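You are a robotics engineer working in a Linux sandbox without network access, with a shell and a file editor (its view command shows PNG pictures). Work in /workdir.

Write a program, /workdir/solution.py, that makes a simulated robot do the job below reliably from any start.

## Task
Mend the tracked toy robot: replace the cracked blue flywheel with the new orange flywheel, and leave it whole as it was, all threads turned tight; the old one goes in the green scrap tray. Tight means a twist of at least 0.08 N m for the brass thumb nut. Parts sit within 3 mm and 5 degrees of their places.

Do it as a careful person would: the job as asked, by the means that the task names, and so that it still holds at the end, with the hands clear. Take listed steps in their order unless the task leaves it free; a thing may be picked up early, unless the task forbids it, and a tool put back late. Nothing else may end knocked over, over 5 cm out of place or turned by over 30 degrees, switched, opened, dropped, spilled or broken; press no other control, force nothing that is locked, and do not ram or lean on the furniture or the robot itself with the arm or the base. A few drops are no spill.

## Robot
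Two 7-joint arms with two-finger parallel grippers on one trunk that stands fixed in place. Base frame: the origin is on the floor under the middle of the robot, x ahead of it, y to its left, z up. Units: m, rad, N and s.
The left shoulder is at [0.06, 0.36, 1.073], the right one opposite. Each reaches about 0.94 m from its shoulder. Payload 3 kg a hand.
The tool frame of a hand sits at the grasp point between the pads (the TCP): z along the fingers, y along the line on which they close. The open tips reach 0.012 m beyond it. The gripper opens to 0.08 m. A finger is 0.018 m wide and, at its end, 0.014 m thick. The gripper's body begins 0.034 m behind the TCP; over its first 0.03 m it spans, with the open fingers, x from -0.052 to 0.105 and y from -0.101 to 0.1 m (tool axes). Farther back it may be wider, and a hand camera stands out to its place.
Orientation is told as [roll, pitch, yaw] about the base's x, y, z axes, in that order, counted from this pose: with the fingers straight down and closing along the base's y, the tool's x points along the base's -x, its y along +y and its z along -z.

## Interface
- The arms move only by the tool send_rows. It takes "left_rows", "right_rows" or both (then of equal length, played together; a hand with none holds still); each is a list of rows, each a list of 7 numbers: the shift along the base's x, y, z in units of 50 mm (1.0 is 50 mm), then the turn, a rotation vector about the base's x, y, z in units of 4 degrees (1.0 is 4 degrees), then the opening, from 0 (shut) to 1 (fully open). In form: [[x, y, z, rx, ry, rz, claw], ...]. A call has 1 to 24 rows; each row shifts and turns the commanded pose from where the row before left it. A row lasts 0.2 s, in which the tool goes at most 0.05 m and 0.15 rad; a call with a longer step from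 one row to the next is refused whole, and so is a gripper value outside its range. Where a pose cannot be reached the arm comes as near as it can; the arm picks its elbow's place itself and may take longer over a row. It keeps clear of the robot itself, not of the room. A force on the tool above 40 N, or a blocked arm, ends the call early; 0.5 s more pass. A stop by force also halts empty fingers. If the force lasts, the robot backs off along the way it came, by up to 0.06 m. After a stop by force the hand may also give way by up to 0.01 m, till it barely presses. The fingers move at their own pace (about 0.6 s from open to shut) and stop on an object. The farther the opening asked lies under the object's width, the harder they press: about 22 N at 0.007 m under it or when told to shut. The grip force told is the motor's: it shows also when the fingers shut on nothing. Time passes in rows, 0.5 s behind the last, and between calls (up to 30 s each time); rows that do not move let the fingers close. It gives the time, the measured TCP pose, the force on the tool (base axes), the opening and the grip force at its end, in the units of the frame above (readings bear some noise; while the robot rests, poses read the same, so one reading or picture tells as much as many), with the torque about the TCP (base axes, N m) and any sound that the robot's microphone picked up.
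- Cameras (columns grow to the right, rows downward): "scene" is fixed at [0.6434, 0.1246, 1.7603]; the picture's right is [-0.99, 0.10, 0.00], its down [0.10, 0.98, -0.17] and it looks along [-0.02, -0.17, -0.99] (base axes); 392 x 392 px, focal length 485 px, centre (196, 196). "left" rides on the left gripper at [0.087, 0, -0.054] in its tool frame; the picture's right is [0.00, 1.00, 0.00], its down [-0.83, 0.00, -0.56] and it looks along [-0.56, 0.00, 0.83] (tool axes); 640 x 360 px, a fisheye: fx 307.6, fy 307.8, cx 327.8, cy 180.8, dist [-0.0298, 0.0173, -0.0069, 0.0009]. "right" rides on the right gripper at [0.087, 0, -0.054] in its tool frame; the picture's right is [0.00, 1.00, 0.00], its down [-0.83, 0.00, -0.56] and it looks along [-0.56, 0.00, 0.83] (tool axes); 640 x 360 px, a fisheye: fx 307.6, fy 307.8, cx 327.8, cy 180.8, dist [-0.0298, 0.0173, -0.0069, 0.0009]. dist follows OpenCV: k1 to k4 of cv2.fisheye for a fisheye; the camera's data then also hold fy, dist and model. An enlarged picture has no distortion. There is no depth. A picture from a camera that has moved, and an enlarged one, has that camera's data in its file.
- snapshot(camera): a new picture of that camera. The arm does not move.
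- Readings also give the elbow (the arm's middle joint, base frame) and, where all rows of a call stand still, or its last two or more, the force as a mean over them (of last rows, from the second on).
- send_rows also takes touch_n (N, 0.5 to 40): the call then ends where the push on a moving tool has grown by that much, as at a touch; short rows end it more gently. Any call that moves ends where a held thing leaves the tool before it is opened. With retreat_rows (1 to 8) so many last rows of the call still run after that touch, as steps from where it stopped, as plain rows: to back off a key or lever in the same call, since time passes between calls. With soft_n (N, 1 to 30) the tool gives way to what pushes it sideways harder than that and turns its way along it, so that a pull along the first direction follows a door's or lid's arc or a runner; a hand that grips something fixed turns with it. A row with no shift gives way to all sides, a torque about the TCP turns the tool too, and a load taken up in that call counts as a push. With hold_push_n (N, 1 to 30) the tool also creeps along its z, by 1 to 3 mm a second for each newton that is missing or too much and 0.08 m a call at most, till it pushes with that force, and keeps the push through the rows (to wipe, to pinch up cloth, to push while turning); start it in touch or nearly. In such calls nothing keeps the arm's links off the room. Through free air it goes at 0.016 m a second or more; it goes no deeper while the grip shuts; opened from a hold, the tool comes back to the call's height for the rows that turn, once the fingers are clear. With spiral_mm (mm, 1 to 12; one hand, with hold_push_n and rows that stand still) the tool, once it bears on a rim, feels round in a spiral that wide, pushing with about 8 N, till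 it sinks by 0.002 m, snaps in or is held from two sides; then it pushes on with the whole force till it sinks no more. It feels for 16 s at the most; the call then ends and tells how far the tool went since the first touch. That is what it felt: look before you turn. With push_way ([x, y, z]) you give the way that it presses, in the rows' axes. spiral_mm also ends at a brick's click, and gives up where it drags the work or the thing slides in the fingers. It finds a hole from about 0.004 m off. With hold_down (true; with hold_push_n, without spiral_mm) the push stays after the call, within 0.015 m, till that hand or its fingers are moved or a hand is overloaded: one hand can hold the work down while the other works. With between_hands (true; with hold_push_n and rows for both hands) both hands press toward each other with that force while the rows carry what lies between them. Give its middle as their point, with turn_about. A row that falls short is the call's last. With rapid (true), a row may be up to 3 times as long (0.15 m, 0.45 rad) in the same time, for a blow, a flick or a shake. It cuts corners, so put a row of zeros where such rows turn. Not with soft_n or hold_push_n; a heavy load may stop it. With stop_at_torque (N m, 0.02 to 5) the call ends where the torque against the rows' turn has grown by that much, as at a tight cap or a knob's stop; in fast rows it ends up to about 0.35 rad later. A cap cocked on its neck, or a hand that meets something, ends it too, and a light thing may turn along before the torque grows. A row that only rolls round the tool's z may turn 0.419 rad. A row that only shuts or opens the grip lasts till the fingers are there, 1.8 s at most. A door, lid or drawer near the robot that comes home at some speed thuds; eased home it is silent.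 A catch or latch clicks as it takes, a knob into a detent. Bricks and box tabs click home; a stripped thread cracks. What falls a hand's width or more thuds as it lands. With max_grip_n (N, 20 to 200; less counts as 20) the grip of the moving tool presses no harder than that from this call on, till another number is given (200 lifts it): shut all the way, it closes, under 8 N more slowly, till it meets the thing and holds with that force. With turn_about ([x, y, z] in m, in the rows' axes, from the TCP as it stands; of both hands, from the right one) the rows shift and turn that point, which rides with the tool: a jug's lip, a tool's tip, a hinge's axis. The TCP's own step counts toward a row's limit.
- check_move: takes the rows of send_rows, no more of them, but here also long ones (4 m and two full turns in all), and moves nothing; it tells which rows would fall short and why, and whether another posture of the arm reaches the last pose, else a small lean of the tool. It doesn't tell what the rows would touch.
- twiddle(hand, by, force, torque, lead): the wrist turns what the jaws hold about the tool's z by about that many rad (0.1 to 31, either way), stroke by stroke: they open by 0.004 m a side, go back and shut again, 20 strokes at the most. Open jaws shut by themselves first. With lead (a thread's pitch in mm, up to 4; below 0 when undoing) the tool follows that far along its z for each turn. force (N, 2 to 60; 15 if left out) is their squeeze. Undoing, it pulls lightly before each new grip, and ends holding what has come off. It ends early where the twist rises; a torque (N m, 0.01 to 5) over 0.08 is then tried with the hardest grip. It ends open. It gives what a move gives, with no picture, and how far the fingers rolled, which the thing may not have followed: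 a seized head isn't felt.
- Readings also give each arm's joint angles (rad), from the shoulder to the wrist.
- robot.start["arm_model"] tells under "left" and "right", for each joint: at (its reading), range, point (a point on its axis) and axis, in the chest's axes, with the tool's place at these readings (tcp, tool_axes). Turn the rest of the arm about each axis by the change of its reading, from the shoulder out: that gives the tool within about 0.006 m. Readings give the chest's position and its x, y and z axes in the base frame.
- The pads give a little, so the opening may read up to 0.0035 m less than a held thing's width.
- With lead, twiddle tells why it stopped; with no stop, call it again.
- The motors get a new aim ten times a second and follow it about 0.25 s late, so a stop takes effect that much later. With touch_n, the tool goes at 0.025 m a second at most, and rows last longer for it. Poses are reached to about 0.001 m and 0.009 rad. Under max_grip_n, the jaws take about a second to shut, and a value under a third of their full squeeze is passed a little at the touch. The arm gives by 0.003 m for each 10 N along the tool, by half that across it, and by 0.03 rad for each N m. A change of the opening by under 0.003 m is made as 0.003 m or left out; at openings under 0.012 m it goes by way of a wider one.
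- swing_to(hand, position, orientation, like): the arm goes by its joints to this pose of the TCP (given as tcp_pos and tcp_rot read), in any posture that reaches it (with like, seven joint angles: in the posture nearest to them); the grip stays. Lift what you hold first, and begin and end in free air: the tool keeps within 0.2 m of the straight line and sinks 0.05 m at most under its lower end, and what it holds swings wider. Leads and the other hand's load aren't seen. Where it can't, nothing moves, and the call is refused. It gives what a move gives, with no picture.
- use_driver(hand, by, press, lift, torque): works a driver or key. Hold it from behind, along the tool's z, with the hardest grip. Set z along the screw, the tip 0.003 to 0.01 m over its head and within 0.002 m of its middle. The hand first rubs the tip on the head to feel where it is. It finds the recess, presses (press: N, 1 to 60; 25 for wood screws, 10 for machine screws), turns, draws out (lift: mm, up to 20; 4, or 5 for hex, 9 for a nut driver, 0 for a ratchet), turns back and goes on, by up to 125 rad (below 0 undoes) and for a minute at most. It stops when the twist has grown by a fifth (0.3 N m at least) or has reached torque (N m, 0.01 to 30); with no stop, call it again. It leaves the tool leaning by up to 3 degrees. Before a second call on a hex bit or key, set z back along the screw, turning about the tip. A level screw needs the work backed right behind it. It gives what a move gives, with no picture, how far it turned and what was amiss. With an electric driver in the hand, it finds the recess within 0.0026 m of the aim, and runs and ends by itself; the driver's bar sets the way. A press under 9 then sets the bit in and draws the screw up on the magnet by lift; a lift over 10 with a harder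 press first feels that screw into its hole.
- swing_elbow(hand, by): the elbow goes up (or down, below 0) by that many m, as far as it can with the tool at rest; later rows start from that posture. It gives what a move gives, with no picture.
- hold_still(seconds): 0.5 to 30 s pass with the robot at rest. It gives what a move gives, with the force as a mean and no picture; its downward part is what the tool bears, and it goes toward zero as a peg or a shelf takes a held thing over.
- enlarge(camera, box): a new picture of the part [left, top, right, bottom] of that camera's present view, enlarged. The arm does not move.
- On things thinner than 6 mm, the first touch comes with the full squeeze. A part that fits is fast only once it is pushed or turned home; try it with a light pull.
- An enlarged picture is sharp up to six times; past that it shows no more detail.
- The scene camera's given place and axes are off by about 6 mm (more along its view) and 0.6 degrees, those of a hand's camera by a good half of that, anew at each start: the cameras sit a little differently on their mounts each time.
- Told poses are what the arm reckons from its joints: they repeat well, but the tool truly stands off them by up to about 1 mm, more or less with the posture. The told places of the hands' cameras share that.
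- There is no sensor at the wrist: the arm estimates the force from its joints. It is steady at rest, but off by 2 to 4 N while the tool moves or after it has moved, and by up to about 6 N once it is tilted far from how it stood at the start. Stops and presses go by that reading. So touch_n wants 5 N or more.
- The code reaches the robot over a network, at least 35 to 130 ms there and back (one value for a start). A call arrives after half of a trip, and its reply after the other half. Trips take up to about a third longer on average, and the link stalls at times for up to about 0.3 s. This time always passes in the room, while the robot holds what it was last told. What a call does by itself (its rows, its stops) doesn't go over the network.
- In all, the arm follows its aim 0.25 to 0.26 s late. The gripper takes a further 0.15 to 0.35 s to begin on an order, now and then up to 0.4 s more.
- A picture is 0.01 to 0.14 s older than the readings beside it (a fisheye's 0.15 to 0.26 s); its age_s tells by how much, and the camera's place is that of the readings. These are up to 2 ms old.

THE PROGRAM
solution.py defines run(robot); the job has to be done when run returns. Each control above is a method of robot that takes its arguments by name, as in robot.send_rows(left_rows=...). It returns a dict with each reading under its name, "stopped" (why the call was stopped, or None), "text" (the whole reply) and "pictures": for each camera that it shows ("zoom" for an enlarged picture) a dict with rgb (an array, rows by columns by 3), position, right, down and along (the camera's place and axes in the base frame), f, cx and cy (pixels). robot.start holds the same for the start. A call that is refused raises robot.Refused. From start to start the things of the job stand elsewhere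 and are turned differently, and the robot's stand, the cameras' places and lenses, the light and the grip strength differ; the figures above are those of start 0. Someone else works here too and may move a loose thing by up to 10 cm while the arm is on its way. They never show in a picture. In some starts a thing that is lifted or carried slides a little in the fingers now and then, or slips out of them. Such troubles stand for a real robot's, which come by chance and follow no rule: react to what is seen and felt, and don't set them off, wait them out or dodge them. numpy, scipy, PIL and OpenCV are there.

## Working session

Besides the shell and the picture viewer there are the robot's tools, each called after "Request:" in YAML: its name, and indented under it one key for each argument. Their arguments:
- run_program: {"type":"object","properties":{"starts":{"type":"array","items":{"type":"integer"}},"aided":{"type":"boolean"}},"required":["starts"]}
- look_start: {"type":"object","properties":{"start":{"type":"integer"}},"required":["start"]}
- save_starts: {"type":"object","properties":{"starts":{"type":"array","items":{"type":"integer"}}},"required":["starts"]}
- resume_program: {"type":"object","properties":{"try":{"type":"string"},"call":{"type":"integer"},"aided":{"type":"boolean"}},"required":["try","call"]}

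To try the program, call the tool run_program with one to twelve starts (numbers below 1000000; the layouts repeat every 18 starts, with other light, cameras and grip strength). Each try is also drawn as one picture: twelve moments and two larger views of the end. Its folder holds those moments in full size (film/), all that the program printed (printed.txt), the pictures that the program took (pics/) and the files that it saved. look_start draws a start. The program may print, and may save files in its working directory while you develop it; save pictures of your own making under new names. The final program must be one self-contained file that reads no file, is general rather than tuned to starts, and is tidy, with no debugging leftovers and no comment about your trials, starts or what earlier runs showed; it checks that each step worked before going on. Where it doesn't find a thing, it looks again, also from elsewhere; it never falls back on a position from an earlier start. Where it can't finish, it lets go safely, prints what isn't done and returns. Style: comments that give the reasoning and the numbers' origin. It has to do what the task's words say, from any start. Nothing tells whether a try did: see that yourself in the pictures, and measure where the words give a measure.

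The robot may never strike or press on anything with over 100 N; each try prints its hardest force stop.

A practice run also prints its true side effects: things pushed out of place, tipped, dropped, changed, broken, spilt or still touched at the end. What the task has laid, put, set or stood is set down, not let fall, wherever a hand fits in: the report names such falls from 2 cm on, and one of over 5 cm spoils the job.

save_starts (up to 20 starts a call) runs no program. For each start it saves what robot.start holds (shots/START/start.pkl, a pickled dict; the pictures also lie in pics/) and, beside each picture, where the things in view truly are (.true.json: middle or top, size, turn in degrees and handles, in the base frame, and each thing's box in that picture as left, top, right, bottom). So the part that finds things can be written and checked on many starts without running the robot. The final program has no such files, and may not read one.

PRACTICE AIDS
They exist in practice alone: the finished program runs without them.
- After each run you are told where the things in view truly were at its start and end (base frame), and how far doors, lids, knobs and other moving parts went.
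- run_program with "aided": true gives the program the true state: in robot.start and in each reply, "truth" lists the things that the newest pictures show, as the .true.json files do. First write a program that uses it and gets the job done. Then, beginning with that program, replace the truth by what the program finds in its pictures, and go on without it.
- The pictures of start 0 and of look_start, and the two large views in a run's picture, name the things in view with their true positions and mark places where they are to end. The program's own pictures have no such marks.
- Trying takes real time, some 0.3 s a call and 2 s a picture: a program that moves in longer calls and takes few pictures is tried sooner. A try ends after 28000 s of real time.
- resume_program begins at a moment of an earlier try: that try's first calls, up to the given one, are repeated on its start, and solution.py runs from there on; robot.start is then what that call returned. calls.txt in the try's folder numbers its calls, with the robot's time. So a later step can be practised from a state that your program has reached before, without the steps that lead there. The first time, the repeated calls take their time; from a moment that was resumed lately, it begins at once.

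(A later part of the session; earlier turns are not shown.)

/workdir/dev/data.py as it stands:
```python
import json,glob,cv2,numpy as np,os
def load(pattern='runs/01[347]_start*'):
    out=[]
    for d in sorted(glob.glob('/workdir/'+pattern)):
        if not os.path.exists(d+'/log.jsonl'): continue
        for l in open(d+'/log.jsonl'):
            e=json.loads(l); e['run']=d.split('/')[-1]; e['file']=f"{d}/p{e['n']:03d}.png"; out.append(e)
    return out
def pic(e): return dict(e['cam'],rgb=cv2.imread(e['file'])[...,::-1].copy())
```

```bash
cd /workdir && cat src/e_job.py
```

```text
# ---------------------------------------------------------------------------------------------
# Finding and following the things

WHEELS = ("old", "new")
FOUND = 0.5         # a right fit is borne out along 0.6 or more of its edges, a wrong one along under 0.4
HOVER = 45 * MM     # from this far above its grip the hand's camera has a part in plain view
ON_AXIS = 5 * MM    # only a part with the stud in its bore can rest this near to the stud's axis


def correct_camera(sightings, level):
    """The camera's correction and the part's place that make all sightings of a level part agree,
    and the worst misfit in units of the expected error. `level` is the part's height, if known."""
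    def misfits(unknown):
        shift, turn, place = unknown[:3], rotation(unknown[3:6]), unknown[6:]
        rows = []
        for view, pose in sightings:
            told = View(view.picture, np.zeros(6))
            point, axis = view.axes @ (pose.at - view.eye), view.axes @ pose.axes[:, 2]
            far = np.linalg.norm(point)
            rows += [(told.eye + (shift + turn @ point) @ told.axes - place) / (0.005 * far),
                     (turn @ axis @ told.axes)[:2] / (0.03 * far)]
        # A hand's camera sits about 4 mm and 0.006 rad off its told place.
        rows += [shift / (4 * MM), unknown[3:6] / 0.006, [0 if level is None else (place[2] - level) / (0.2 * MM)]]
        return np.concatenate(rows)

    result = least_squares(misfits, np.r_[np.zeros(6), sightings[-1][1].at], x_scale=MM)
    return result.x[:6], result.x[6:], abs(result.fun[:-7]).max()


class Bench:
    """Knows where the things are, and moves the hands among them."""

    def __init__(self, robot):
        self.robot = robot
        self.scene = Camera(robot, "scene")
        self.hands = [Hand(robot, "left"), Hand(robot, "right")]
        self.table = 0.8        # a table's usual height: only the middle of the first search
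        self.where = {}         # the pose of each thing that is not in a hand
        self.unsure = False     # whether they have to be looked for again
        self.clutter = None
        self.worker = None      # the hand that reaches the stud best
        self.area = None        # the corners of the part of the table on which the things stood

    def seat(self, kind):
        return self.where["toy"].at + (NUT_TOP if kind == "nut" else WHEEL_TOP) * UP

    def on_stud(self, kind):
        """A nut counts as on once the stud is in its bore, whether or not the thread has taken."""
        if kind not in self.where or "toy" not in self.where:
            return False
        off = self.where[kind].at - self.seat(kind)
        return np.linalg.norm(off[:2]) < ON_AXIS and -5 * MM < off[2] < 2.5 * MM + THREAD * (kind == "nut")

    def stack(self):
        return [kind for kind in RADIUS if self.on_stud(kind)]

    def on_table(self, kind):
        return kind in self.where and self.where[kind].at[2] < self.table + HEIGHT[kind] + 8 * MM \
            and not self.in_tray(kind)

    def in_tray(self, kind):
        if kind not in self.where:
            return False
        inside = self.where["tray"].relative(self.where[kind]).at
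        return abs(inside[:2]).max() < 42 * MM and inside[2] < TRAY_RIM

    def carrier(self):
        return next((hand for hand in self.hands if hand.load), None)

    def terrain(self, *omit):
        things = tuple((kind, pose) for kind, pose in self.where.items() if kind not in omit)
        return terrain_of(self.clutter, len(self.clutter.cells), things, self.table)

    def clear_heights(self, hand, aims):
        """For each aim, the lowest height at which the hand and its load pass 16 mm from everything."""
        if self.clutter is None:
            return aims[:, 2]
        outline = hand.outline(aims[-1, 6])
        if hand.load:
            outline = np.vstack([outline, *solids(hand.load, hand.held), hand.held.points(-HEIGHT[hand.load] * UP)])
        return aims[:, 2] + self.terrain().shortfall(outline, aims[:, :3], tool_axes(aims[:, 3:6]), 16 * MM)

    def travel(self, hand, at, angles, gap=None, or_higher=False):
        """Go to a pose in a straight line, rising only as far as the things on the way demand, so
        that a load is never higher than it has to be."""
        for other in self.hands:
            if other is not hand:
                self.park(other)
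        goal, step = hand.changed(at, angles, gap), (15 if hand.load else 40) * MM
        legs = int(max(np.linalg.norm(goal[:3] - hand.aim[:3]) / step, abs(goal - hand.aim)[3:6].sum() / 0.135)) + 1
        line = np.linspace(hand.changed(gap=gap), goal, 5 * legs + 1)
        needed = maximum_filter1d(self.clear_heights(hand, line), 11)[::5]
        path = line[::5]
        path[:, 2] = np.maximum(path[:, 2], needed)
        # No dipping between two high stretches.
        path[:, 2] = np.minimum(np.maximum.accumulate(path[:, 2]), np.maximum.accumulate(path[::-1, 2])[::-1])
        if or_higher:
            goal[2] = max(goal[2], self.clear_heights(hand, goal[None])[0])
        path = np.vstack([path, goal, goal])
        for aim in path:
            aim[:3] = hand.within_reach(aim[:3], aim[3:6])
        if not hand.follow(path, step):
            raise Retry(f"the {hand.name} hand was stopped on its way")
        # After an early stop the robot's aim and the one kept here can differ by a little.
        hand.aim[:3] += 0.4 * (hand.pose.at - hand.aim[:3])

    def park(self, hand):
        if not hand.load and not hand.parked:
            if not hand.follow([hand.changed([*hand.aim[:2], max(hand.aim[2], self.table + 0.2)]),
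                                hand.changed(hand.home, [0, 0, 0])]):
                raise Retry(f"the {hand.name} hand was stopped on its way back")
            hand.parked = True

    def model(self, kind):
        """The thing's model, less the edges that are hidden by what sits on the stud."""
        if kind == "toy":
            return MODEL[kind].covered([(0, 25, -21, -11), (24, 6, -21, -11), (-24, 6, -21, -11), (0, 12.5, -11, 9)])
        if kind in WHEELS and self.on_stud(kind):
            return WHEEL.covered([(0, 7, 0, 6), (0, 12.3, 5, 20)] if self.on_stud("nut") else [(0, 3, 0, 11)])
        return MODEL[kind]

    def measure(self, view, kind, guess, reach, depth, lean=0.05):
        """The thing's pose in this picture, or None if it is not near the guess."""
        if view is None:
            return None
        if kind in RADIUS:
            pose = fit(view, self.model(kind), guess, reach, depth, lean=lean)
            return pose if pose.share > FOUND and colour_fits(view, kind, pose) else None
        pose = fit_flat(view.green() if kind == "tray" else view, self.model(kind), guess, reach, 0.4)
        return pose if pose.share > FOUND else None

    def see(self, camera, kind, guess, reach=12 * MM, depth=12 * MM):
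        view = camera.close(guess.at, SPAN[kind] + reach + 4 * MM)
        if view and camera is self.carrier():
            view.block(np.vstack(solids(camera.load, camera.pose.carry(camera.held))))
        return self.measure(view, kind, guess, reach, depth)

    def search(self, camera, wide, kind):
        """Look closely at the likeliest places in a wide picture."""
        if kind in RADIUS:
            # A part may lie on the table or on the toy; at first the table's height is open, too.
            level, lift, depth = 35 * MM, 0, (0.06 if self.clutter else 0.12)
        else:
            level, lift, depth = 27 * MM, (STUD_TIP if kind == "toy" else 0) - 27 * MM, 0
        for guess in candidates(wide, kind, self.table + level, 4):
            pose = self.see(camera, kind, guess.shifted(lift * UP), depth=depth)
            if pose:
                return pose
        return None

    def lookouts(self, kind):
        """Bring the hands' cameras to one view after another: from two sides over the place where
        the thing was last, then over the table in front of each arm."""
        hands = [self.carrier()] if self.carrier() else self.hands
        places = [(hand, np.array([0.62, 0.15 * hand.side, 0])) for hand in hands]
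        if kind in self.where:
            last = self.where[kind].at
            places.insert(0, (min(hands, key=lambda hand: (not hand.calibrated, apart(hand.shoulder, last))), last))
        for hand, place in places:
            for yaw in np.linspace(*hand.yaw_range(place), 7)[1::2]:
                at = np.array([*place[:2], self.table + 0.24]) - 0.05 * heading(yaw)
                self.travel(hand, at, [0, 0, yaw], or_higher=True)
                yield hand

    def find(self, kind, wide):
        """Search for a thing: where it should be, then in the scene picture, then with the hands."""
        guesses = [self.where[kind]] if kind in self.where else []
        if kind in RADIUS and "toy" in self.where:
            guesses.append(upright(self.seat(kind)))
        poses = chain((self.see(self.scene, kind, guess) for guess in guesses[:1]),
                      (self.search(self.scene, wide, kind) for _ in range(1)),
                      (self.see(self.scene, kind, guess) for guess in guesses[1:]),
                      (self.search(hand, hand.wide(), kind) for hand in self.lookouts(kind)))
        pose = next(filter(None, poses), None)
        for hand in self.hands:
            self.park(hand)
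        if pose is None:
            raise Lost(f"the {NAME[kind]} is nowhere to be seen")
        return pose

    def find_all(self):
        for hand in self.hands:
            self.park(hand)
        wide = self.scene.wide()
        for kind in ("toy", "tray", *RADIUS):
            if not any(hand.load == kind for hand in self.hands):
                pose = self.find(kind, wide)
                if kind in RADIUS and apart(pose.at, self.where["toy"].at) < ON_AXIS:
                    # The scene camera tells heights poorly; the next close look will correct this.
                    pose = upright([*pose.at[:2], self.seat(kind)[2]], pose.yaw)
                self.where[kind] = pose
        return wide

    def note(self, kind, pose):
        """Keep a part's new pose. If it is on the stud, the toy and the other parts there have moved with it."""
        if self.on_stud(kind):
            shift = (pose.at - self.where[kind].at) * [1, 1, 0]
            for other in ("toy", *self.stack()):
                self.where[other] = self.where[other].shifted(shift)
        self.where[kind] = pose

    def inspect(self, hand, kind):
        """Measure a thing from where the hand is now."""
        pose = self.see(hand, kind, self.where[kind])
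        if pose is None and kind != "toy" and not self.on_stud(kind):
            pose = self.search(hand, hand.wide(), kind)
        if pose is None:
            raise Lost(f"the {NAME[kind]} is not where it was")
        self.note(kind, pose)
        return pose

    def circle(self, hand, kind, sightings, high, level):
        """Look at a part from four sides and correct the camera by it. From high up, also return
        wide pictures for the map."""
        yaws = np.linspace(*hand.yaw_range(self.where[kind].at) + [0.3, -0.3], 4)
        pictures = []
        for yaw in yaws if high else yaws[::-1]:
            part = self.where[kind]
            at = part.at + (0.22 * UP - 0.08 * heading(yaw) if high else 0.065 * UP)
            self.travel(hand, at, [0, 0, yaw], gap=0.08, or_higher=True)
            if high:
                pictures.append(hand.wide())
            doubt = 12 * MM if sightings else 25 * MM
            view = hand.close(part.at, SPAN[kind] + doubt)
            pose = self.measure(view, kind, part, doubt, doubt)
            if pose:
                sightings.append((view, pose))
                fix, place, misfit = correct_camera(sightings, level)
                if misfit > 6:
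                    raise Lost(f"the {NAME[kind]} moved while it was being measured")
                hand.fix = fix
                self.note(kind, upright(place, pose.yaw))
        if len(sightings) < (2 if high else 5):
            raise Lost(f"the {NAME[kind]} could not be seen from enough sides")
        return [View(view.picture, hand.fix, view.blocked) for view in pictures]

    def calibrate(self, hand, kind):
        """Correct a hand's camera on a part at rest, and fill in the map round that part."""
        if self.on_stud(kind):
            kind = self.stack()[-1]
        level = self.seat(kind)[2] if self.on_stud(kind) else self.table + HEIGHT[kind] if self.on_table(kind) else None
        sightings = []
        for view in self.circle(hand, kind, sightings, True, level):
            self.clutter.carve(view, self.where, self.table)
        self.circle(hand, kind, sightings, False, level)
        hand.calibrated = True

    def survey(self):
        """Find the things, map the table round the toy, and calibrate the hand that will work on it."""
        self.clutter, self.where, sightings = None, {}, []
        for hand in self.hands:
            self.park(hand)
        wheel = self.where["old"] = self.find("old", self.scene.wide())
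        self.table = wheel.at[2] - WHEEL_TOP - STUD_TIP
        hand = self.worker = max(self.hands, key=lambda hand: hand.spare_reach(wheel.at, FINGERS_DOWN))
        pictures = self.circle(hand, "old", sightings, True, None)
        self.park(hand)
        wheel = self.where["old"]
        self.table = wheel.at[2] - WHEEL_TOP - STUD_TIP
        seen = self.see(self.scene, "old", wheel, 25 * MM, 30 * MM)
        if seen:
            self.scene.fix = self.scene.fix + np.r_[View(self.scene.first, self.scene.fix).axes @ (wheel.at - seen.at), 0, 0, 0]
        self.where["nut"] = upright(wheel.at + HEIGHT["nut"] * UP)
        pictures.append(self.find_all())
        if self.stack() != ["nut", "old"]:
            raise Lost("the old wheel and the nut are not seen on the toy")
        self.clutter = Clutter(wheel.at)
        for view in pictures:
            self.clutter.carve(view, self.where, self.table)
        places = [self.where[kind].at[:2] for kind in ("toy", "tray", "new")]
        self.area = np.min(places, 0), np.max(places, 0)
        self.circle(hand, "old", sightings, False, None)

        # Pictures leave the height open by a few mm, so feel for the top of the nut.
        nut, held = self.where["nut"].at * [1, 1, 0] + (self.where["old"].at[2] + HEIGHT["nut"]) * UP, grip_on(0)
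        yaw = STEPS[rate(hand, held, nut, STEPS, 12 * MM, self.terrain("toy", *self.stack())).argmax()]
        self.travel(hand, nut + (TIP + 15 * MM) * UP, [0, 0, yaw], gap=12 * MM)
        touched = not hand.rise(-30 * MM, step=1.5 * MM, touch_n=TOUCH)
        level = hand.pose.at[2] - TIP - HEIGHT["nut"]
        hand.rise(HOVER)
        hand.fix, place, misfit = correct_camera(sightings, level)
        if not touched or misfit > 6 or abs(hand.fix[:3]).max() > 15 * MM:
            raise Lost("the nut was not felt where it was seen")
        error = (level - WHEEL_TOP - STUD_TIP - self.table) * UP
        self.table += error[2]
        self.scene.fix = self.scene.fix + np.r_[View(self.scene.first, self.scene.fix).axes @ error, 0, 0, 0]
        self.where = {kind: pose.shifted(error) for kind, pose in self.where.items()}
        self.where["toy"] = upright(place - WHEEL_TOP * UP, self.where["toy"].yaw)
        for kind in ("old", "nut"):
            self.where[kind] = upright(self.seat(kind), self.where[kind].yaw)
        hand.calibrated = True
```

```bash
cd /workdir && cat src/f_steps.py
```

```text
# ---------------------------------------------------------------------------------------------
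# Taking and placing the parts

Place = namedtuple("Place", "top cost yaw", defaults=(0, None))     # yaw: of a wheel's lugs, if it matters
Grip = namedtuple("Grip", "hand held yaw width")


class Handler(Bench):
    """Picks parts up, lays them down and puts them on the stud."""

    def __init__(self, robot):
        super().__init__(robot)
        self.refused = []       # places where a part found no footing

    def rating(self, hand, kind, held, top, yaws, gap):
        if apart(top, self.where["toy"].at) > ON_AXIS:
            return rate(hand, held, top, yaws, gap, self.terrain(kind))
        # Upright fingers are clear of the toy all round the stud, so the hand must not lean there.
        if held.axes[2, 2] > -np.cos(0.15):
            return np.full(len(yaws), -np.inf)
        return rate(hand, held, top, yaws, gap, self.terrain(kind, "toy", *self.stack()))

    def grips(self, kind):
        """Each way to take a part, with a score for each yaw of the hand, counted from the part's."""
        part = self.where[kind]
        widths = {2 * RADIUS[kind]: np.zeros(len(STEPS))}
        if kind in WHEELS:
            # On the rim, a pad is clear of the lugs from 40 degrees off. The lugs' ends will do, too.
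            off_lugs = np.degrees(abs(wrap(STEPS + TURN / 4, TURN / 2)))
            widths = {48 * MM: np.interp(off_lugs, [40, 60], [-0.4, 0], left=-np.inf),
                      58 * MM: np.where(off_lugs < 1, -0.8, -np.inf)}
        # Leaning gains reach and room. Beyond these limits the gripper's body would meet the table.
        for hand, pitch, width in product(self.hands, (0, 0.2, -0.25, 0.35, 0.5, 0.65), widths):
            held = grip_on(HEIGHT[kind] - 2.5 * MM, pitch)
            scores = self.rating(hand, kind, held, part.at, part.yaw + STEPS, width + 14 * MM)
            scores += widths[width] - 2 * abs(pitch) - 0.5 * (not hand.calibrated)
            if scores.max() > -np.inf:
                yield Grip(hand, held, part.yaw, width), scores

    def placings(self, kind, grip, part_yaw, place):
        """Scores for going from each yaw of the hand (rows) to each yaw at the place (columns), and those yaws."""
        yaws = grip.yaw + STEPS + (0 if place.yaw is None else wrap(place.yaw - part_yaw, TURN / 2))
        turns = STEPS - STEPS[:, None]
        scores = self.rating(grip.hand, kind, grip.held, place.top, yaws, grip.width + 8 * MM) - 0.05 * abs(turns)
        if place.yaw is not None:
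            scores[abs(wrap(turns, TURN / 2)) > 0.01] = -np.inf
        return scores - place.cost, yaws

    def choose_grip(self, kind, places):
        """The best grip that suits both the part's present place and one of these, or None."""
        best, choice = -np.inf, None
        for grip, taking in self.grips(kind):
            for place in places:
                scores = taking + self.placings(kind, grip, grip.yaw, place)[0].max(1)
                if scores.max() > best:
                    best, choice = scores.max(), grip._replace(yaw=grip.yaw + STEPS[scores.argmax()])
        return choice

    def choose_place(self, hand, places):
        """The best of these places for the part as it is held now, and the hand's yaw there, or None."""
        grip, best, choice = Grip(hand, hand.held, hand.aim[5], hand.width), -np.inf, None
        for place in places:
            scores, yaws = self.placings(hand.load, grip, hand.pose.carry(hand.held).yaw, place)
            scores = scores[len(STEPS) // 2]
            if scores.max() > best:
                best, choice = scores.max(), (place, yaws[scores.argmax()])
        return choice

    def spots(self, kind):
        """Free places on the table from which the hand that works on the stud can take the part again.
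        The table's edge is not known, so they keep to where things stood, or a little to the far side."""
        low, high = self.area
        tops = box(np.arange(low[0] - 0.02, high[0] + 0.06, 0.015), np.arange(low[1] - 0.02, high[1] + 0.1, 0.015),
                   [self.table + HEIGHT[kind]])
        terrain, now = self.terrain(kind), self.where[kind].at if kind in self.where else self.carrier().pose.at
        free = [terrain.top(tops, SPAN[kind] + margin) <= self.table + MM for margin in (20 * MM, 32 * MM, 45 * MM)]
        usable = (free[0] & (apart(tops, self.where["tray"].at) > 0.07)
                  & (self.worker.spare_reach(tops, FINGERS_DOWN) > 10 * MM))
        for place in self.refused:
            usable &= apart(tops, place) > 0.03
        cost = (3 * apart(tops, self.where["toy"].at) + 3 * apart(tops, now) - 0.5 * np.sum(free, 0)
                + 10 * apart(tops, np.clip(tops[:, :2], low, high)))
        order = np.flatnonzero(usable)[cost[usable].argsort()]
        return [Place(tops[i], cost[i]) for i in (*order[:8], *order[8::10][:12])]

    def close_on(self, kind, grip):
        """Come down round a part and shut the fingers on it. It is measured from above and again
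        between the fingers, since it may be moved at any time."""
        hand, planned = grip.hand, self.where[kind]
        at, angles = levelling(grip.held, planned.at, grip.yaw)
        self.travel(hand, at + HOVER * UP, angles, gap=grip.width + 14 * MM)
        seen = self.inspect(hand, kind)
        turned = wrap(seen.yaw - planned.yaw, TURN / 2) if kind in WHEELS else 0
        if apart(seen.at, planned.at) > 5 * MM or abs(seen.at - planned.at)[2] > 3 * MM or abs(turned) > 0.15:
            raise Retry(f"the {NAME[kind]} lies otherwise than was planned for")
        at, angles = levelling(grip.held, seen.at, grip.yaw + turned)
        hand.move(at + HOVER / 2 * UP, angles, step=10 * MM, touch_n=TOUCH) and hand.move(at, step=4 * MM, touch_n=TOUCH)
        if hand.pose.at[2] - at[2] > 2 * MM:
            raise Retry(f"the fingers met something on their way down to the {NAME[kind]}")
        if apart(self.inspect(hand, kind).at, seen.at) > 3 * MM:
            raise Retry(f"the {NAME[kind]} was moved")
        hand.move(gap=0)
        if not hand.grips(grip.width):
            hand.move(gap=grip.width + 14 * MM)
            raise Lost(f"the fingers did not shut on the {NAME[kind]}")

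    def take(self, kind, places):
        """The hand that holds the part, in a grip that suits one of the places; None if there is no such grip."""
        if self.carrier():
            return self.carrier()
        grip = self.choose_grip(kind, places)
        while grip and not grip.hand.calibrated:
            self.calibrate(grip.hand, kind)
            grip = self.choose_grip(kind, places)
        if grip is None:
            return None
        self.close_on(kind, grip)
        hand, from_stud = grip.hand, self.on_stud(kind)
        held = hand.pose.relative(self.where[kind])
        if from_stud and kind == "nut":
            self.try_lifting_nut(hand)
        way_up = self.where["toy"].at[2] + HEIGHT[kind] - self.where[kind].at[2] if from_stud else 0
        hand.load, hand.held, hand.width = kind, held, grip.width
        del self.where[kind]
        if not hand.rise(way_up + 8 * MM, step=4 * MM):
            raise Retry(f"the {NAME[kind]} could not be lifted")
        self.inspect_load(hand)
        return hand

    def try_lifting_nut(self, hand):
        """If the thread still holds, the toy comes up with the nut: lift only 4 mm and look."""
        wheel = self.stack()[-1]
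        before = self.where[wheel]
        hand.rise(4 * MM, step=2 * MM)
        after = self.see(hand, wheel, before, 5 * MM, 6 * MM) if wheel != "nut" else before
        if after is None or after.at[2] - before.at[2] > 2 * MM:
            hand.rise(-4 * MM, step=2 * MM)
            hand.move(gap=NUT_GAP)
            raise Retry("the nut is not free of the thread yet")

    def inspect_load(self, hand):
        """Measure how the part sits in the fingers: it may have slid. Returns its pose in the room."""
        kind, guess = hand.load, hand.pose.carry(hand.held)
        view = hand.close(guess.at, SPAN[kind] + 10 * MM)
        for swing in (0, 0.3, -0.3):    # it can only swing about the line on which the fingers close
            swung = Pose(guess.at, rotation(swing * hand.pose.axes[:, 1]) @ guess.axes)
            pose = self.measure(view, kind, swung, 8 * MM, 8 * MM, lean=0.15)
            if pose and hand.grips(hand.width):
                hand.held = hand.pose.relative(pose)
                return pose
        hand.move()     # for a fresh reading of the opening
        raise Retry(f"the {NAME[kind]} is not seen between the fingers")

    def lower_onto(self, hand, top):
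        """Lower the load until it bears on something. True if that is at the height expected."""
        level = levelling(hand.held, top, hand.aim[5])[0][2]
        if hand.aim[2] < level + 5 * MM or hand.rise(level + 4 * MM - hand.aim[2], step=4 * MM, touch_n=TOUCH):
            hand.rise(level - 8 * MM - hand.aim[2], step=1.5 * MM, touch_n=TOUCH)
        if not hand.grips(hand.width):
            raise Lost(f"the {NAME[hand.load]} slipped out of the fingers")
        return abs(hand.pose.at[2] - level) < 4 * MM

    def release(self, hand):
        self.where[hand.load] = hand.pose.carry(hand.held)
        hand.load = None
        hand.move(gap=hand.width + 8 * MM)
        hand.rise(HOVER, step=12 * MM)

    def lay(self, hand, places, in_tray=False):
        kind, choice = hand.load, self.choose_place(hand, places)
        if choice is None:
            raise Retry(f"there is no room to lay the {NAME[kind]} down")
        top, yaw = choice[0].top, choice[1]
        self.travel(hand, *levelling(hand.held, top + (TRAY_RIM + 8 * MM if in_tray else 12 * MM) * UP, yaw))
        if in_tray:
            tray = self.inspect(hand, "tray")
            if apart(tray.at, top) > 4 * MM:
                raise Retry("the tray stands otherwise than was planned for")
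        now = self.inspect_load(hand)
        hand.move(*levelling(hand.held, np.array([*top[:2], now.at[2]]), yaw))
        if not self.lower_onto(hand, top):
            self.refused.append(top)
            hand.rise(20 * MM)
            raise Lost(f"the {NAME[kind]} found no footing where it was to be laid")
        self.release(hand)
        self.inspect(hand, kind)

    def set_aside(self, kind):
        spots = self.spots(kind)
        hand = self.take(kind, spots)
        if hand is None:
            # The map may only be too cautious here; views from round the part clear that up.
            self.calibrate(min(self.hands, key=lambda hand: apart(hand.shoulder, self.where[kind].at)), kind)
            raise Retry(f"there is no way to take the {NAME[kind]}")
        self.lay(hand, spots)

    def inspect_stud(self, hand):
        """Measure the stud's tip, past the load. A wheel on the stud gives its distance more exactly."""
        toy, stack = self.where["toy"], self.stack()
        view = hand.close(toy.at - 12 * MM * UP, 32 * MM)
        if view:
            view.block(np.vstack(solids(hand.load, hand.pose.carry(hand.held))))
            wheel = stack and self.measure(view, stack[0], self.where[stack[0]], 10 * MM, 6 * MM)
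            if wheel:
                self.note(stack[0], wheel)
                tip = refine(view, STUD.covered([(0, 24, -21, -11)]), upright(wheel.at - WHEEL_TOP * UP),
                             [1 * MM, 1 * MM, 0.05 * MM, 0.002, 0.002, 0.001], (1, 0.6, 0.3, 0.2))
            else:
                tip = fit(view, STUD, upright(toy.at), 10 * MM, 4 * MM, lean=0.01)
            if tip.share > FOUND and abs(tip.at[2] - toy.at[2]) < 4 * MM:
                self.where["toy"] = upright([*tip.at[:2], toy.at[2]], toy.yaw)
                return tip.at
        raise Lost("the stud is not where it was")

    def inspect_heading(self, hand):
        toy = self.where["toy"]
        seen = self.measure(hand.wide(), "toy", toy, 3 * MM, 0)
        if seen:
            self.where["toy"] = upright(toy.at, seen.yaw)

    def mount(self, kind, lugs=None):
        """Put a part on the stud; `lugs` is a wheel's yaw on the toy. If no grip suits both ends of
        the way, the part is first laid where a better one can be had."""
        def seat():
            return [Place(self.seat(kind), 0, None if lugs is None else self.where["toy"].yaw + lugs)]

        hand = self.take(kind, seat())
        # The bore forgives about 1 mm. After a miss, measure anew and try a little to each side.
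        for aside in 0.8 * MM * np.array([[0, 0, 0], [0, 0, 0], [1, 0, 0], [-1, 0, 0], [0, 1, 0], [0, -1, 0]]):
            choice = hand and self.choose_place(hand, seat())
            if not choice:
                return self.set_aside(kind)
            # From this high the camera sees the stud past the part.
            view_point = self.where["toy"].at + (36 * MM if kind == "nut" else 55 * MM) * UP
            self.travel(hand, *levelling(hand.held, view_point, choice[1]))
            tip = self.inspect_stud(hand)
            part, yaw = self.inspect_load(hand), hand.aim[5]
            if lugs is not None:
                self.inspect_heading(hand)
                yaw += np.clip(wrap(seat()[0].yaw - part.yaw, TURN / 2), -0.2, 0.2)
            hand.settle(*levelling(hand.held, tip + aside + (HEIGHT[kind] + 3 * MM) * UP, yaw))
            hand.rise(-7.5 * MM, step=2 * MM)
            if self.inspect_load(hand).at[2] < tip[2] + HEIGHT[kind] - 2.5 * MM:
                self.lower_onto(hand, self.seat(kind) + THREAD * (kind == "nut") * UP)
                self.release(hand)
                self.inspect(hand, kind)
                return None
            hand.rise(12 * MM, step=4 * MM)
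        self.set_aside(kind)
        raise Retry(f"the {NAME[kind]} would not go on the stud")


# ---------------------------------------------------------------------------------------------
# The job

NUT_GAP = 36 * MM       # the opening at which the hand turns back round the nut
TIGHT = 0.08            # N m


class Job(Handler):
    def __init__(self, robot):
        super().__init__(robot)
        self.lugs = None        # the old wheel's yaw on the toy
        self.tight_height = None    # of the tight nut's top over the wheel's, as the camera reads it
        self.scrapped = self.tight = self.checked = False

    def over_nut(self):
        """Bring the hand over the nut. Returns the range of yaws in which it is free to turn there."""
        hand, top = self.worker, self.seat("nut")
        low, high = hand.yaw_range(top)
        yaws = np.arange(low + 0.2, high - 0.2, 0.05)
        at, angles = levelling(grip_on(10 * MM), top, yaws)
        room = self.terrain("toy", *self.stack()).room(hand.outline(NUT_GAP), at, tool_axes(angles))
        room *= hand.spare_reach(at, tool_axes(angles)) > 2 * MM
        for least, width in ((3, 1.2), (2, 0.8), (1, 0.35)):
            runs, count = label(room >= least)
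            arc = max((yaws[runs == k + 1] for k in range(count)), key=len, default=yaws[:1])
            if arc[-1] - arc[0] >= width:
                self.travel(hand, self.where["nut"].at + HOVER * UP, [0, 0, arc.mean()], gap=NUT_GAP)
                return arc[0], arc[-1]
        raise Lost("the hand has no room to turn the nut")

    def nut_rise(self):
        """How far the nut stands above its tight place, to about 0.15 mm, from one picture of it and the wheel."""
        view = self.worker.close(self.where["nut"].at - 8 * MM * UP, 40 * MM)
        stack = self.stack()
        nut = self.measure(view, "nut", self.where["nut"], 12 * MM, 8 * MM)
        if nut:
            self.note("nut", nut)
        wheel = nut and self.measure(view, stack[-1], self.where[stack[-1]], 5 * MM, 5 * MM)
        if not wheel or stack != self.stack():
            raise Lost("the nut is not on the wheel as it was")
        self.where[stack[-1]] = wheel
        if self.tight_height is None:
            self.tight_height = nut.at[2] - wheel.at[2]
        return nut.at[2] - wheel.at[2] - self.tight_height

    def strokes(self, arc, total, longest, press):
        """Turn the nut by `total` (above 0 undoes it) in equal strokes; returns the twist that each ended with.
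        The toy stands loose, so each stroke also presses it on the table, by aiming `press` lower."""
        hand, twists = self.worker, []
        count = int(np.ceil(abs(total) / min(longest, arc[1] - arc[0]) - 1e-6))
        turn = total / count
        start = [0, 0, np.mean(arc) - turn / 2]
        for _ in range(count):
            # The pads cover the nut's head, 8.5 mm, and stay 5 mm above the wheel.
            at = self.where["nut"].at + (TIP - 8.5 * MM) * UP
            if not hand.follow([hand.changed(at), hand.changed(at, start), hand.changed(at, start, 0)], 8 * MM) \
                    or not hand.grips(2 * RADIUS["nut"]):
                hand.move(gap=NUT_GAP)
                raise Lost("the fingers did not shut on the nut")
            turned = hand.follow([hand.changed(at - press * UP), hand.changed(at - press * UP, [0, 0, start[2] + turn])])
            loaded = hand.read("moment")[2]
            hand.move(gap=NUT_GAP)
            if not turned:
                raise Lost("the hand was stopped while it turned the nut")
            # The torque reading drifts with the posture, so the twist is what it drops by on letting go.
            twists.append(np.sign(turn) * (hand.read("moment")[2] - loaded))
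            nut = self.where["nut"]
            level = np.clip(nut.at[2] + LEAD * turn / TURN, self.seat("nut")[2], self.seat("nut")[2] + THREAD)
            self.where["nut"] = upright([*nut.at[:2], level])
        hand.move(at)
        return twists

    def remove_nut(self):
        arc = self.over_nut()
        rise = self.nut_rise()
        if self.lugs is None:
            self.inspect_heading(self.worker)
            self.lugs = self.where["old"].yaw - self.where["toy"].yaw
        if rise < 0.5 * MM:
            # Short strokes under a firm press break it loose without swinging the toy round.
            self.strokes(arc, 1.2, 0.3, 7 * MM)
        # A third of a turn more than the thread's length allows for the error of the measured rise.
        while rise < THREAD - 2 * LEAD:
            before = rise
            self.strokes(arc, 2.25 * TURN, TURN, 3.5 * MM)
            rise = self.nut_rise()
            if rise - before < LEAD:
                raise Retry("the nut does not come up")
        self.strokes(arc, max(THREAD - rise, 0) / LEAD * TURN + TURN / 3, TURN, 3.5 * MM)
        self.worker.rise(HOVER, step=15 * MM)
        self.set_aside("nut")

    def scrap_old(self):
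        place = [Place(self.where["tray"].at + (TRAY_FLOOR + HEIGHT["old"]) * UP)]
        hand = self.take("old", place)
        if hand and self.choose_place(hand, place):
            self.lay(hand, place, in_tray=True)
        elif not self.in_tray("old"):
            self.set_aside("old")
        self.scrapped = self.in_tray("old")

    def tighten(self):
        """Run the nut down in long strokes until it is nearly home: the toy would turn with a long
        stroke that went too far. Short strokes under a firm press do the rest."""
        arc = self.over_nut()
        rise = self.nut_rise()
        while rise > 0.7 * MM:
            before, turns = rise, min(2.25, (rise - 0.45 * MM) / LEAD)
            self.strokes(arc, -turns * TURN, TURN, 4.5 * MM)
            rise = self.nut_rise()
            if turns > 1 and before - rise < turns * LEAD / 3:
                self.worker.rise(HOVER, step=15 * MM)
                self.set_aside("nut")
                raise Retry("the thread did not take")
        # One reading of the twist is off by about 0.04 N m, so several in a row have to show it.
        twists = []
        while len(twists) < 3 or min(twists[-3:]) < TIGHT or np.mean(twists[-3:]) < 1.4 * TIGHT:
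            if len(twists) == 26:
                raise Retry("the nut does not get tight")
            turn = 0.22 if twists and twists[-1] > TIGHT else 0.3
            twists += self.strokes(arc, -turn, turn, 8.5 * MM)
        self.worker.rise(HOVER, step=15 * MM)
        self.tight = self.nut_rise() < 0.5 * MM
        self.inspect_heading(self.worker)

    def lug_error(self):
        return wrap(self.where["toy"].yaw + self.lugs - self.where["new"].yaw, TURN / 2)

    def align_wheel(self):
        """The wheel spins freely on its hub: turn its lugs to where the old wheel's stood."""
        turn, best, choice = np.clip(self.lug_error(), -0.6, 0.6), -np.inf, None
        for grip, scores in self.grips("new"):
            for share in (0.5, 1):
                yaws = grip.yaw + STEPS + share * turn
                scores = scores + self.rating(grip.hand, "new", grip.held, self.seat("new"), yaws, grip.width + 8 * MM)
            if grip.hand is self.worker and scores.max() > best:
                best, choice = scores.max(), grip._replace(yaw=grip.yaw + STEPS[scores.argmax()])
        if choice is None:
            raise Retry("the hand has no room to turn the wheel")
        hand = self.worker
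        self.close_on("new", choice)
        hand.move(angles=hand.aim[3:6] + np.clip(self.lug_error(), -0.6, 0.6) * UP)
        hand.move(gap=choice.width + 8 * MM)
        hand.rise(HOVER, step=12 * MM)
        self.tight = self.nut_rise() < 0.5 * MM
        self.inspect_heading(hand)

    def last_look(self):
        """With the hands clear, see that everything is still where it belongs."""
        wheel, toy = self.where["new"], self.where["toy"]
        self.find_all()
        if self.on_stud("new"):
            # The close look has told the lugs' angle more exactly.
            self.where["new"] = upright(self.where["new"].at, wheel.yaw - toy.yaw + self.where["toy"].yaw)
        self.checked = self.stack() == ["nut", "new"] and self.in_tray("old")

    def next_step(self):
        """What has to be done next, as (its name, the step), judged by where the things are now."""
        if not self.on_stud("new"):
            if self.on_stud("nut"):
                return "take off the nut", self.remove_nut
            if not self.on_table("nut"):
                return "lay the nut aside", partial(self.set_aside, "nut")
        if not (self.scrapped and self.in_tray("old")):
            return "lay the old wheel in the tray", self.scrap_old
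        if not self.on_stud("new"):
            return "put on the new wheel", partial(self.mount, "new", self.lugs)
        if not self.on_stud("nut"):
            self.tight = False
            return "put the nut back on", partial(self.mount, "nut")
        if not self.tight:
            return "tighten the nut", self.tighten
        if abs(self.lug_error()) > np.radians(2.5):
            return "set the wheel's lugs straight", self.align_wheel
        return (None, None) if self.checked else ("check the finished toy", self.last_look)

    def back_off(self):
        """After a step has failed: open fingers that have lost their load, and lift empty ones clear."""
        for hand in self.hands:
            if hand.load and not hand.grips(hand.width):
                self.release(hand)
                self.robot.hold_still(seconds=1)    # let the part come to rest
                self.unsure = True
            elif not hand.load and hand.aim[2] < self.table + 0.11:
                hand.rise(HOVER, step=12 * MM)

    def mend(self):
        """Returns what is left undone, or None."""
        tries = Counter()
        while True:
            name, step = (("find the things", self.survey) if not (self.worker and self.worker.calibrated)
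                          else ("find the things again", self.find_all) if self.unsure else self.next_step())
            if step is None:
                return None
            tries[name] += 1
            if tries[name] > 8:
                return name
            try:
                self.unsure = False
                step()
            except (Retry, self.robot.Refused) as reason:
                print(f"Trying to {name}: {reason}.")
                self.unsure = isinstance(reason, Lost)
                self.back_off()

    def let_go(self):
        """Set down whatever is still held, at worst right where it is, and take the hands away."""
        hand = self.carrier()
        if hand:
            with suppress(Retry):
                self.set_aside(hand.load)
            if hand.load:
                hand.move([*hand.aim[:2], self.table + TIP], step=3 * MM, touch_n=TOUCH)
                self.release(hand)
        for hand in self.hands:
            with suppress(Retry):
                self.park(hand)


def run(robot):
    job = Job(robot)
    undone = job.mend()
    job.let_go()
    print(f"Not done: could not {undone}, nor do what comes after it." if undone else "The toy robot is mended.")
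```

```bash
cd /workdir && cat dev/tracing.py dev/build.sh dev/ev.py && ls runs && ls runs/021_start7* | head -30 && nproc && free -g
```

```text
# ======================= development tracing (not part of the final program) =======================
import json as _json, pickle as _pickle, time as _time, traceback as _tb
_T = {'f': None, 'n': 0, 'job': None, 'depth': 0}
np.set_printoptions(precision=4, suppress=True, linewidth=200)
def _log(*a):
    j = _T['job']; t = max(float(h.reply['time_s']) for h in j.hands) if j else 0
    _T['f'].write(f"{t:6.1f} " + '  ' * _T['depth'] + ' '.join(str(x) for x in a) + '\n'); _T['f'].flush()
def _fmt(x):
    if isinstance(x, Pose): return f"<{np.round(x.at,4).tolist()} yaw {np.degrees(x.yaw):.1f} tilt {np.degrees(x.tilt):.1f} s {x.share:.2f}>"
    if isinstance(x, Camera): return x.name
    if isinstance(x, View): return f"pic{getattr(x,'n','')}"
    if isinstance(x, Grip): return f"Grip({x.hand.name} lean {np.arcsin(x.held.axes[0,2]):.2f} yaw {x.yaw:.2f} w {x.width:.3f})"
    if isinstance(x, Place): return f"Place({np.round(x.top,3).tolist()})"
    if isinstance(x, (list, tuple)): return '[' + ' '.join(_fmt(y) for y in x[:3 if x and not isinstance(x[0], float) else 30]) + ']'
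    if isinstance(x, float): return f"{x:.4f}"
    if isinstance(x, np.ndarray): return str(np.round(x, 4).tolist())
    return str(x)[:40]
def _wrap(cls, name, enter=True):
    f = getattr(cls, name)
    def g(self, *a, **k):
        if enter: _log(name, *map(_fmt, a)); _T['depth'] += 1
        try: r = f(self, *a, **k)
        finally: _T['depth'] -= enter
        if not enter: _log(name, *map(_fmt, a[:2]), '->', _fmt(r))
        elif r is not None: _log('  ->', _fmt(r))
        return r
    setattr(cls, name, g)
for _n in 'survey find_all calibrate take close_on try_lifting_nut lay set_aside mount remove_nut scrap_old tighten align_wheel last_look back_off release find'.split(): _wrap(Job, _n)
for _n in 'choose_grip choose_place over_nut nut_rise lower_onto inspect_stud lug_error'.split(): _wrap(Job, _n, False)
_strokes = Job.strokes
def _s(self, arc, total, longest, press):
    _T.update(stroking=True, st=[]); r = _strokes(self, arc, total, longest, press); _T['stroking'] = False
    _log(f'strokes {total:.2f}', np.round(r, 2).tolist(), *_T['st'][:12]); return r
Job.strokes = _s
def _wrapfit(name):
    f = globals()[name]
    def g(view, model, guess, *a, **k):
        r = f(view, model, guess, *a, **k); _log(name, _fmt(view), model.edges.__name__[:-6], _fmt(r), 'off', np.round((r.at - guess.at) * 1000, 1).tolist()); return r
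    globals()[name] = g
_wrapfit('fit'); _wrapfit('fit_flat')
_cc = correct_camera
def correct_camera(s, level):
    r = _cc(s, level); _log('camera', np.round(r[0][:3] * 1000, 1), np.round(np.degrees(r[0][3:]), 2), r[1], f'misfit {r[2]:.1f}', level); return r
def _wrappic(name):
    f = getattr(Camera, name)
    def g(self, *a):
        v = f(self, *a)
        if v is None: _log('not in view'); return v
        _T['n'] += 1; v.n = _T['n']; cv2.imwrite(f'p{v.n:03d}.png', v.rgb[..., ::-1]); j = _T['job']
        e = dict(n=v.n, camera=self.name, how=name, cam={k: x for k, x in v.picture.items() if k != 'rgb'}, fix=v.fix, where={k: (p.at, p.axes) for k, p in j.where.items()}, table=j.table,
                 read={k: x for k, x in getattr(self,'reply',{}).items() if k.startswith(self.name)})
        with open('pics.pkl', 'ab') as o: _pickle.dump(e, o)
        return v
    setattr(Camera, name, g)
_wrappic('wide'); _wrappic('close')
_follow = Hand.follow
def _f(self, w, *a, **k):
    r = _follow(self, w, *a, **k)
    tr = {t['name']: t for t in self.reply.get('truth', []) if 'centre' in t}
    if tr and _T.get('stroking'):
        n, t = tr.get('brass thumb nut'), tr.get('tracked toy robot')
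        if n and t: _T['st'].append(f"[{np.degrees(self.read('tcp_rot')[2]):.0f} n{wrap(n['yaw']-t['yaw'],360):.0f} t{t['yaw']:.0f} F{self.read('force')[2]:.0f} M{self.read('moment')[2]:.2f}]")
    if not r: _log('STOP', self.name, str(self.reply['stopped'])[:75], 'goal', np.array(w)[-1], 'at', self.pose.at, 'F', self.read('force'), 'gap', self.read('finger_gap'))
    return r
Hand.follow = _f
_carve = Clutter.carve
def _c(self, view, where, table):
    _carve(self, view, where, table); t = Terrain(self, where, table).heights
    cv2.imwrite('map.png', cv2.applyColorMap((np.sqrt(t / 0.2) * 255).clip(0, 255).astype(np.uint8), cv2.COLORMAP_TURBO)[::-1])
Clutter.carve = _c
_init = Job.__init__
def _i(self, robot): _init(self, robot); _T['job'] = self
Job.__init__ = _i
_print = print
def print(*a): _log('PRINT', *a); _print(*a)
_run = run
def run(robot):
    _T.update(f=open('trace.txt', 'w'), n=0, depth=0, job=None); t0 = _time.time()
    try: _run(robot)
    except Exception: print(_tb.format_exc()[-900:])
    _log('END pictures', _T['n'], 'real', round(_time.time() - t0))
#!/bin/bash
cd /workdir; cat src/[a-z]_*.py > solution.py; [ "$1" = final ] || cat dev/tracing.py $1 >> solution.py; python3 -c "import ast;ast.parse(open('solution.py').read())" && python3 -m pyflakes solution.py 2>/dev/null | head; wc -l solution.py
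import sys,time,pickle,collections; sys.path.insert(0,'/workdir/dev')
from data import *
exec(open('/workdir/src/a_head.py').read()+open('/workdir/src/b_vision.py').read())
np.set_printoptions(precision=2,suppress=True,linewidth=200)
D=load(); fixes=pickle.load(open('/workdir/dev/fixes.pkl','rb'))
for k in (('017_start10','right'),('017_start13','right'),('017_start16','right'),('014_start3','left')): fixes.pop(k)
K={'old':'blue','new':'orange','nut':'nut','toy':'toy','tray':'tray'}
def tp(e,k):
    t=e['truth'][K[k]]; c=np.array(t['centre']); y=np.radians(t['yaw'])
    return upright(c+HEIGHT[k]/2*UP if k in HEIGHT else c*[1,1,0]+.8*UP if k=='tray' else c*[1,1,0]-.0045*heading(y)+.867*UP,y)
def view(e): return View(pic(e),fixes.get((e['run'],e.get('hand')),np.zeros(6)))
def draw(view,model,pose,spun=True):
    im=view.rgb[...,::-1].copy(); P,T=model.seen(pose,view,spun)
    for u in view.project(P): cv2.circle(im,(int(u[0]*16+.5),int(u[1]*16+.5)),14,(255,0,255),-1,cv2.LINE_AA,4)
    return im
002_start1
003_start1
004_start1
005_start1
006_start1
007_start1
008_start0
009_start1
010_start1
011_start1
012_start1
013_start0
014_start2
014_start3
014_start4
014_start5
014_start6
014_start7
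015_start7
016_start3
017_start10
017_start11
017_start12
017_start13
017_start14
017_start15
017_start16
017_start17
017_start8
017_start9
018_start15
019_start1
020_start1
021_start0
021_start16
021_start17
021_start2
021_start3
021_start7
calls.txt
film
film.png
map.png
p001.png
p002.png
p003.png
p004.png
p005.png
p006.png
p007.png
p008.png
p009.png
p010.png
p011.png
p012.png
p013.png
p014.png
p015.png
p016.png
p017.png
p018.png
p019.png
p020.png
p021.png
p022.png
p023.png
p024.png
p025.png
p026.png
2
               total        used        free      shared  buff/cache   available
Mem:               3           0           3           0           0           3
Swap:              0           0           0
```

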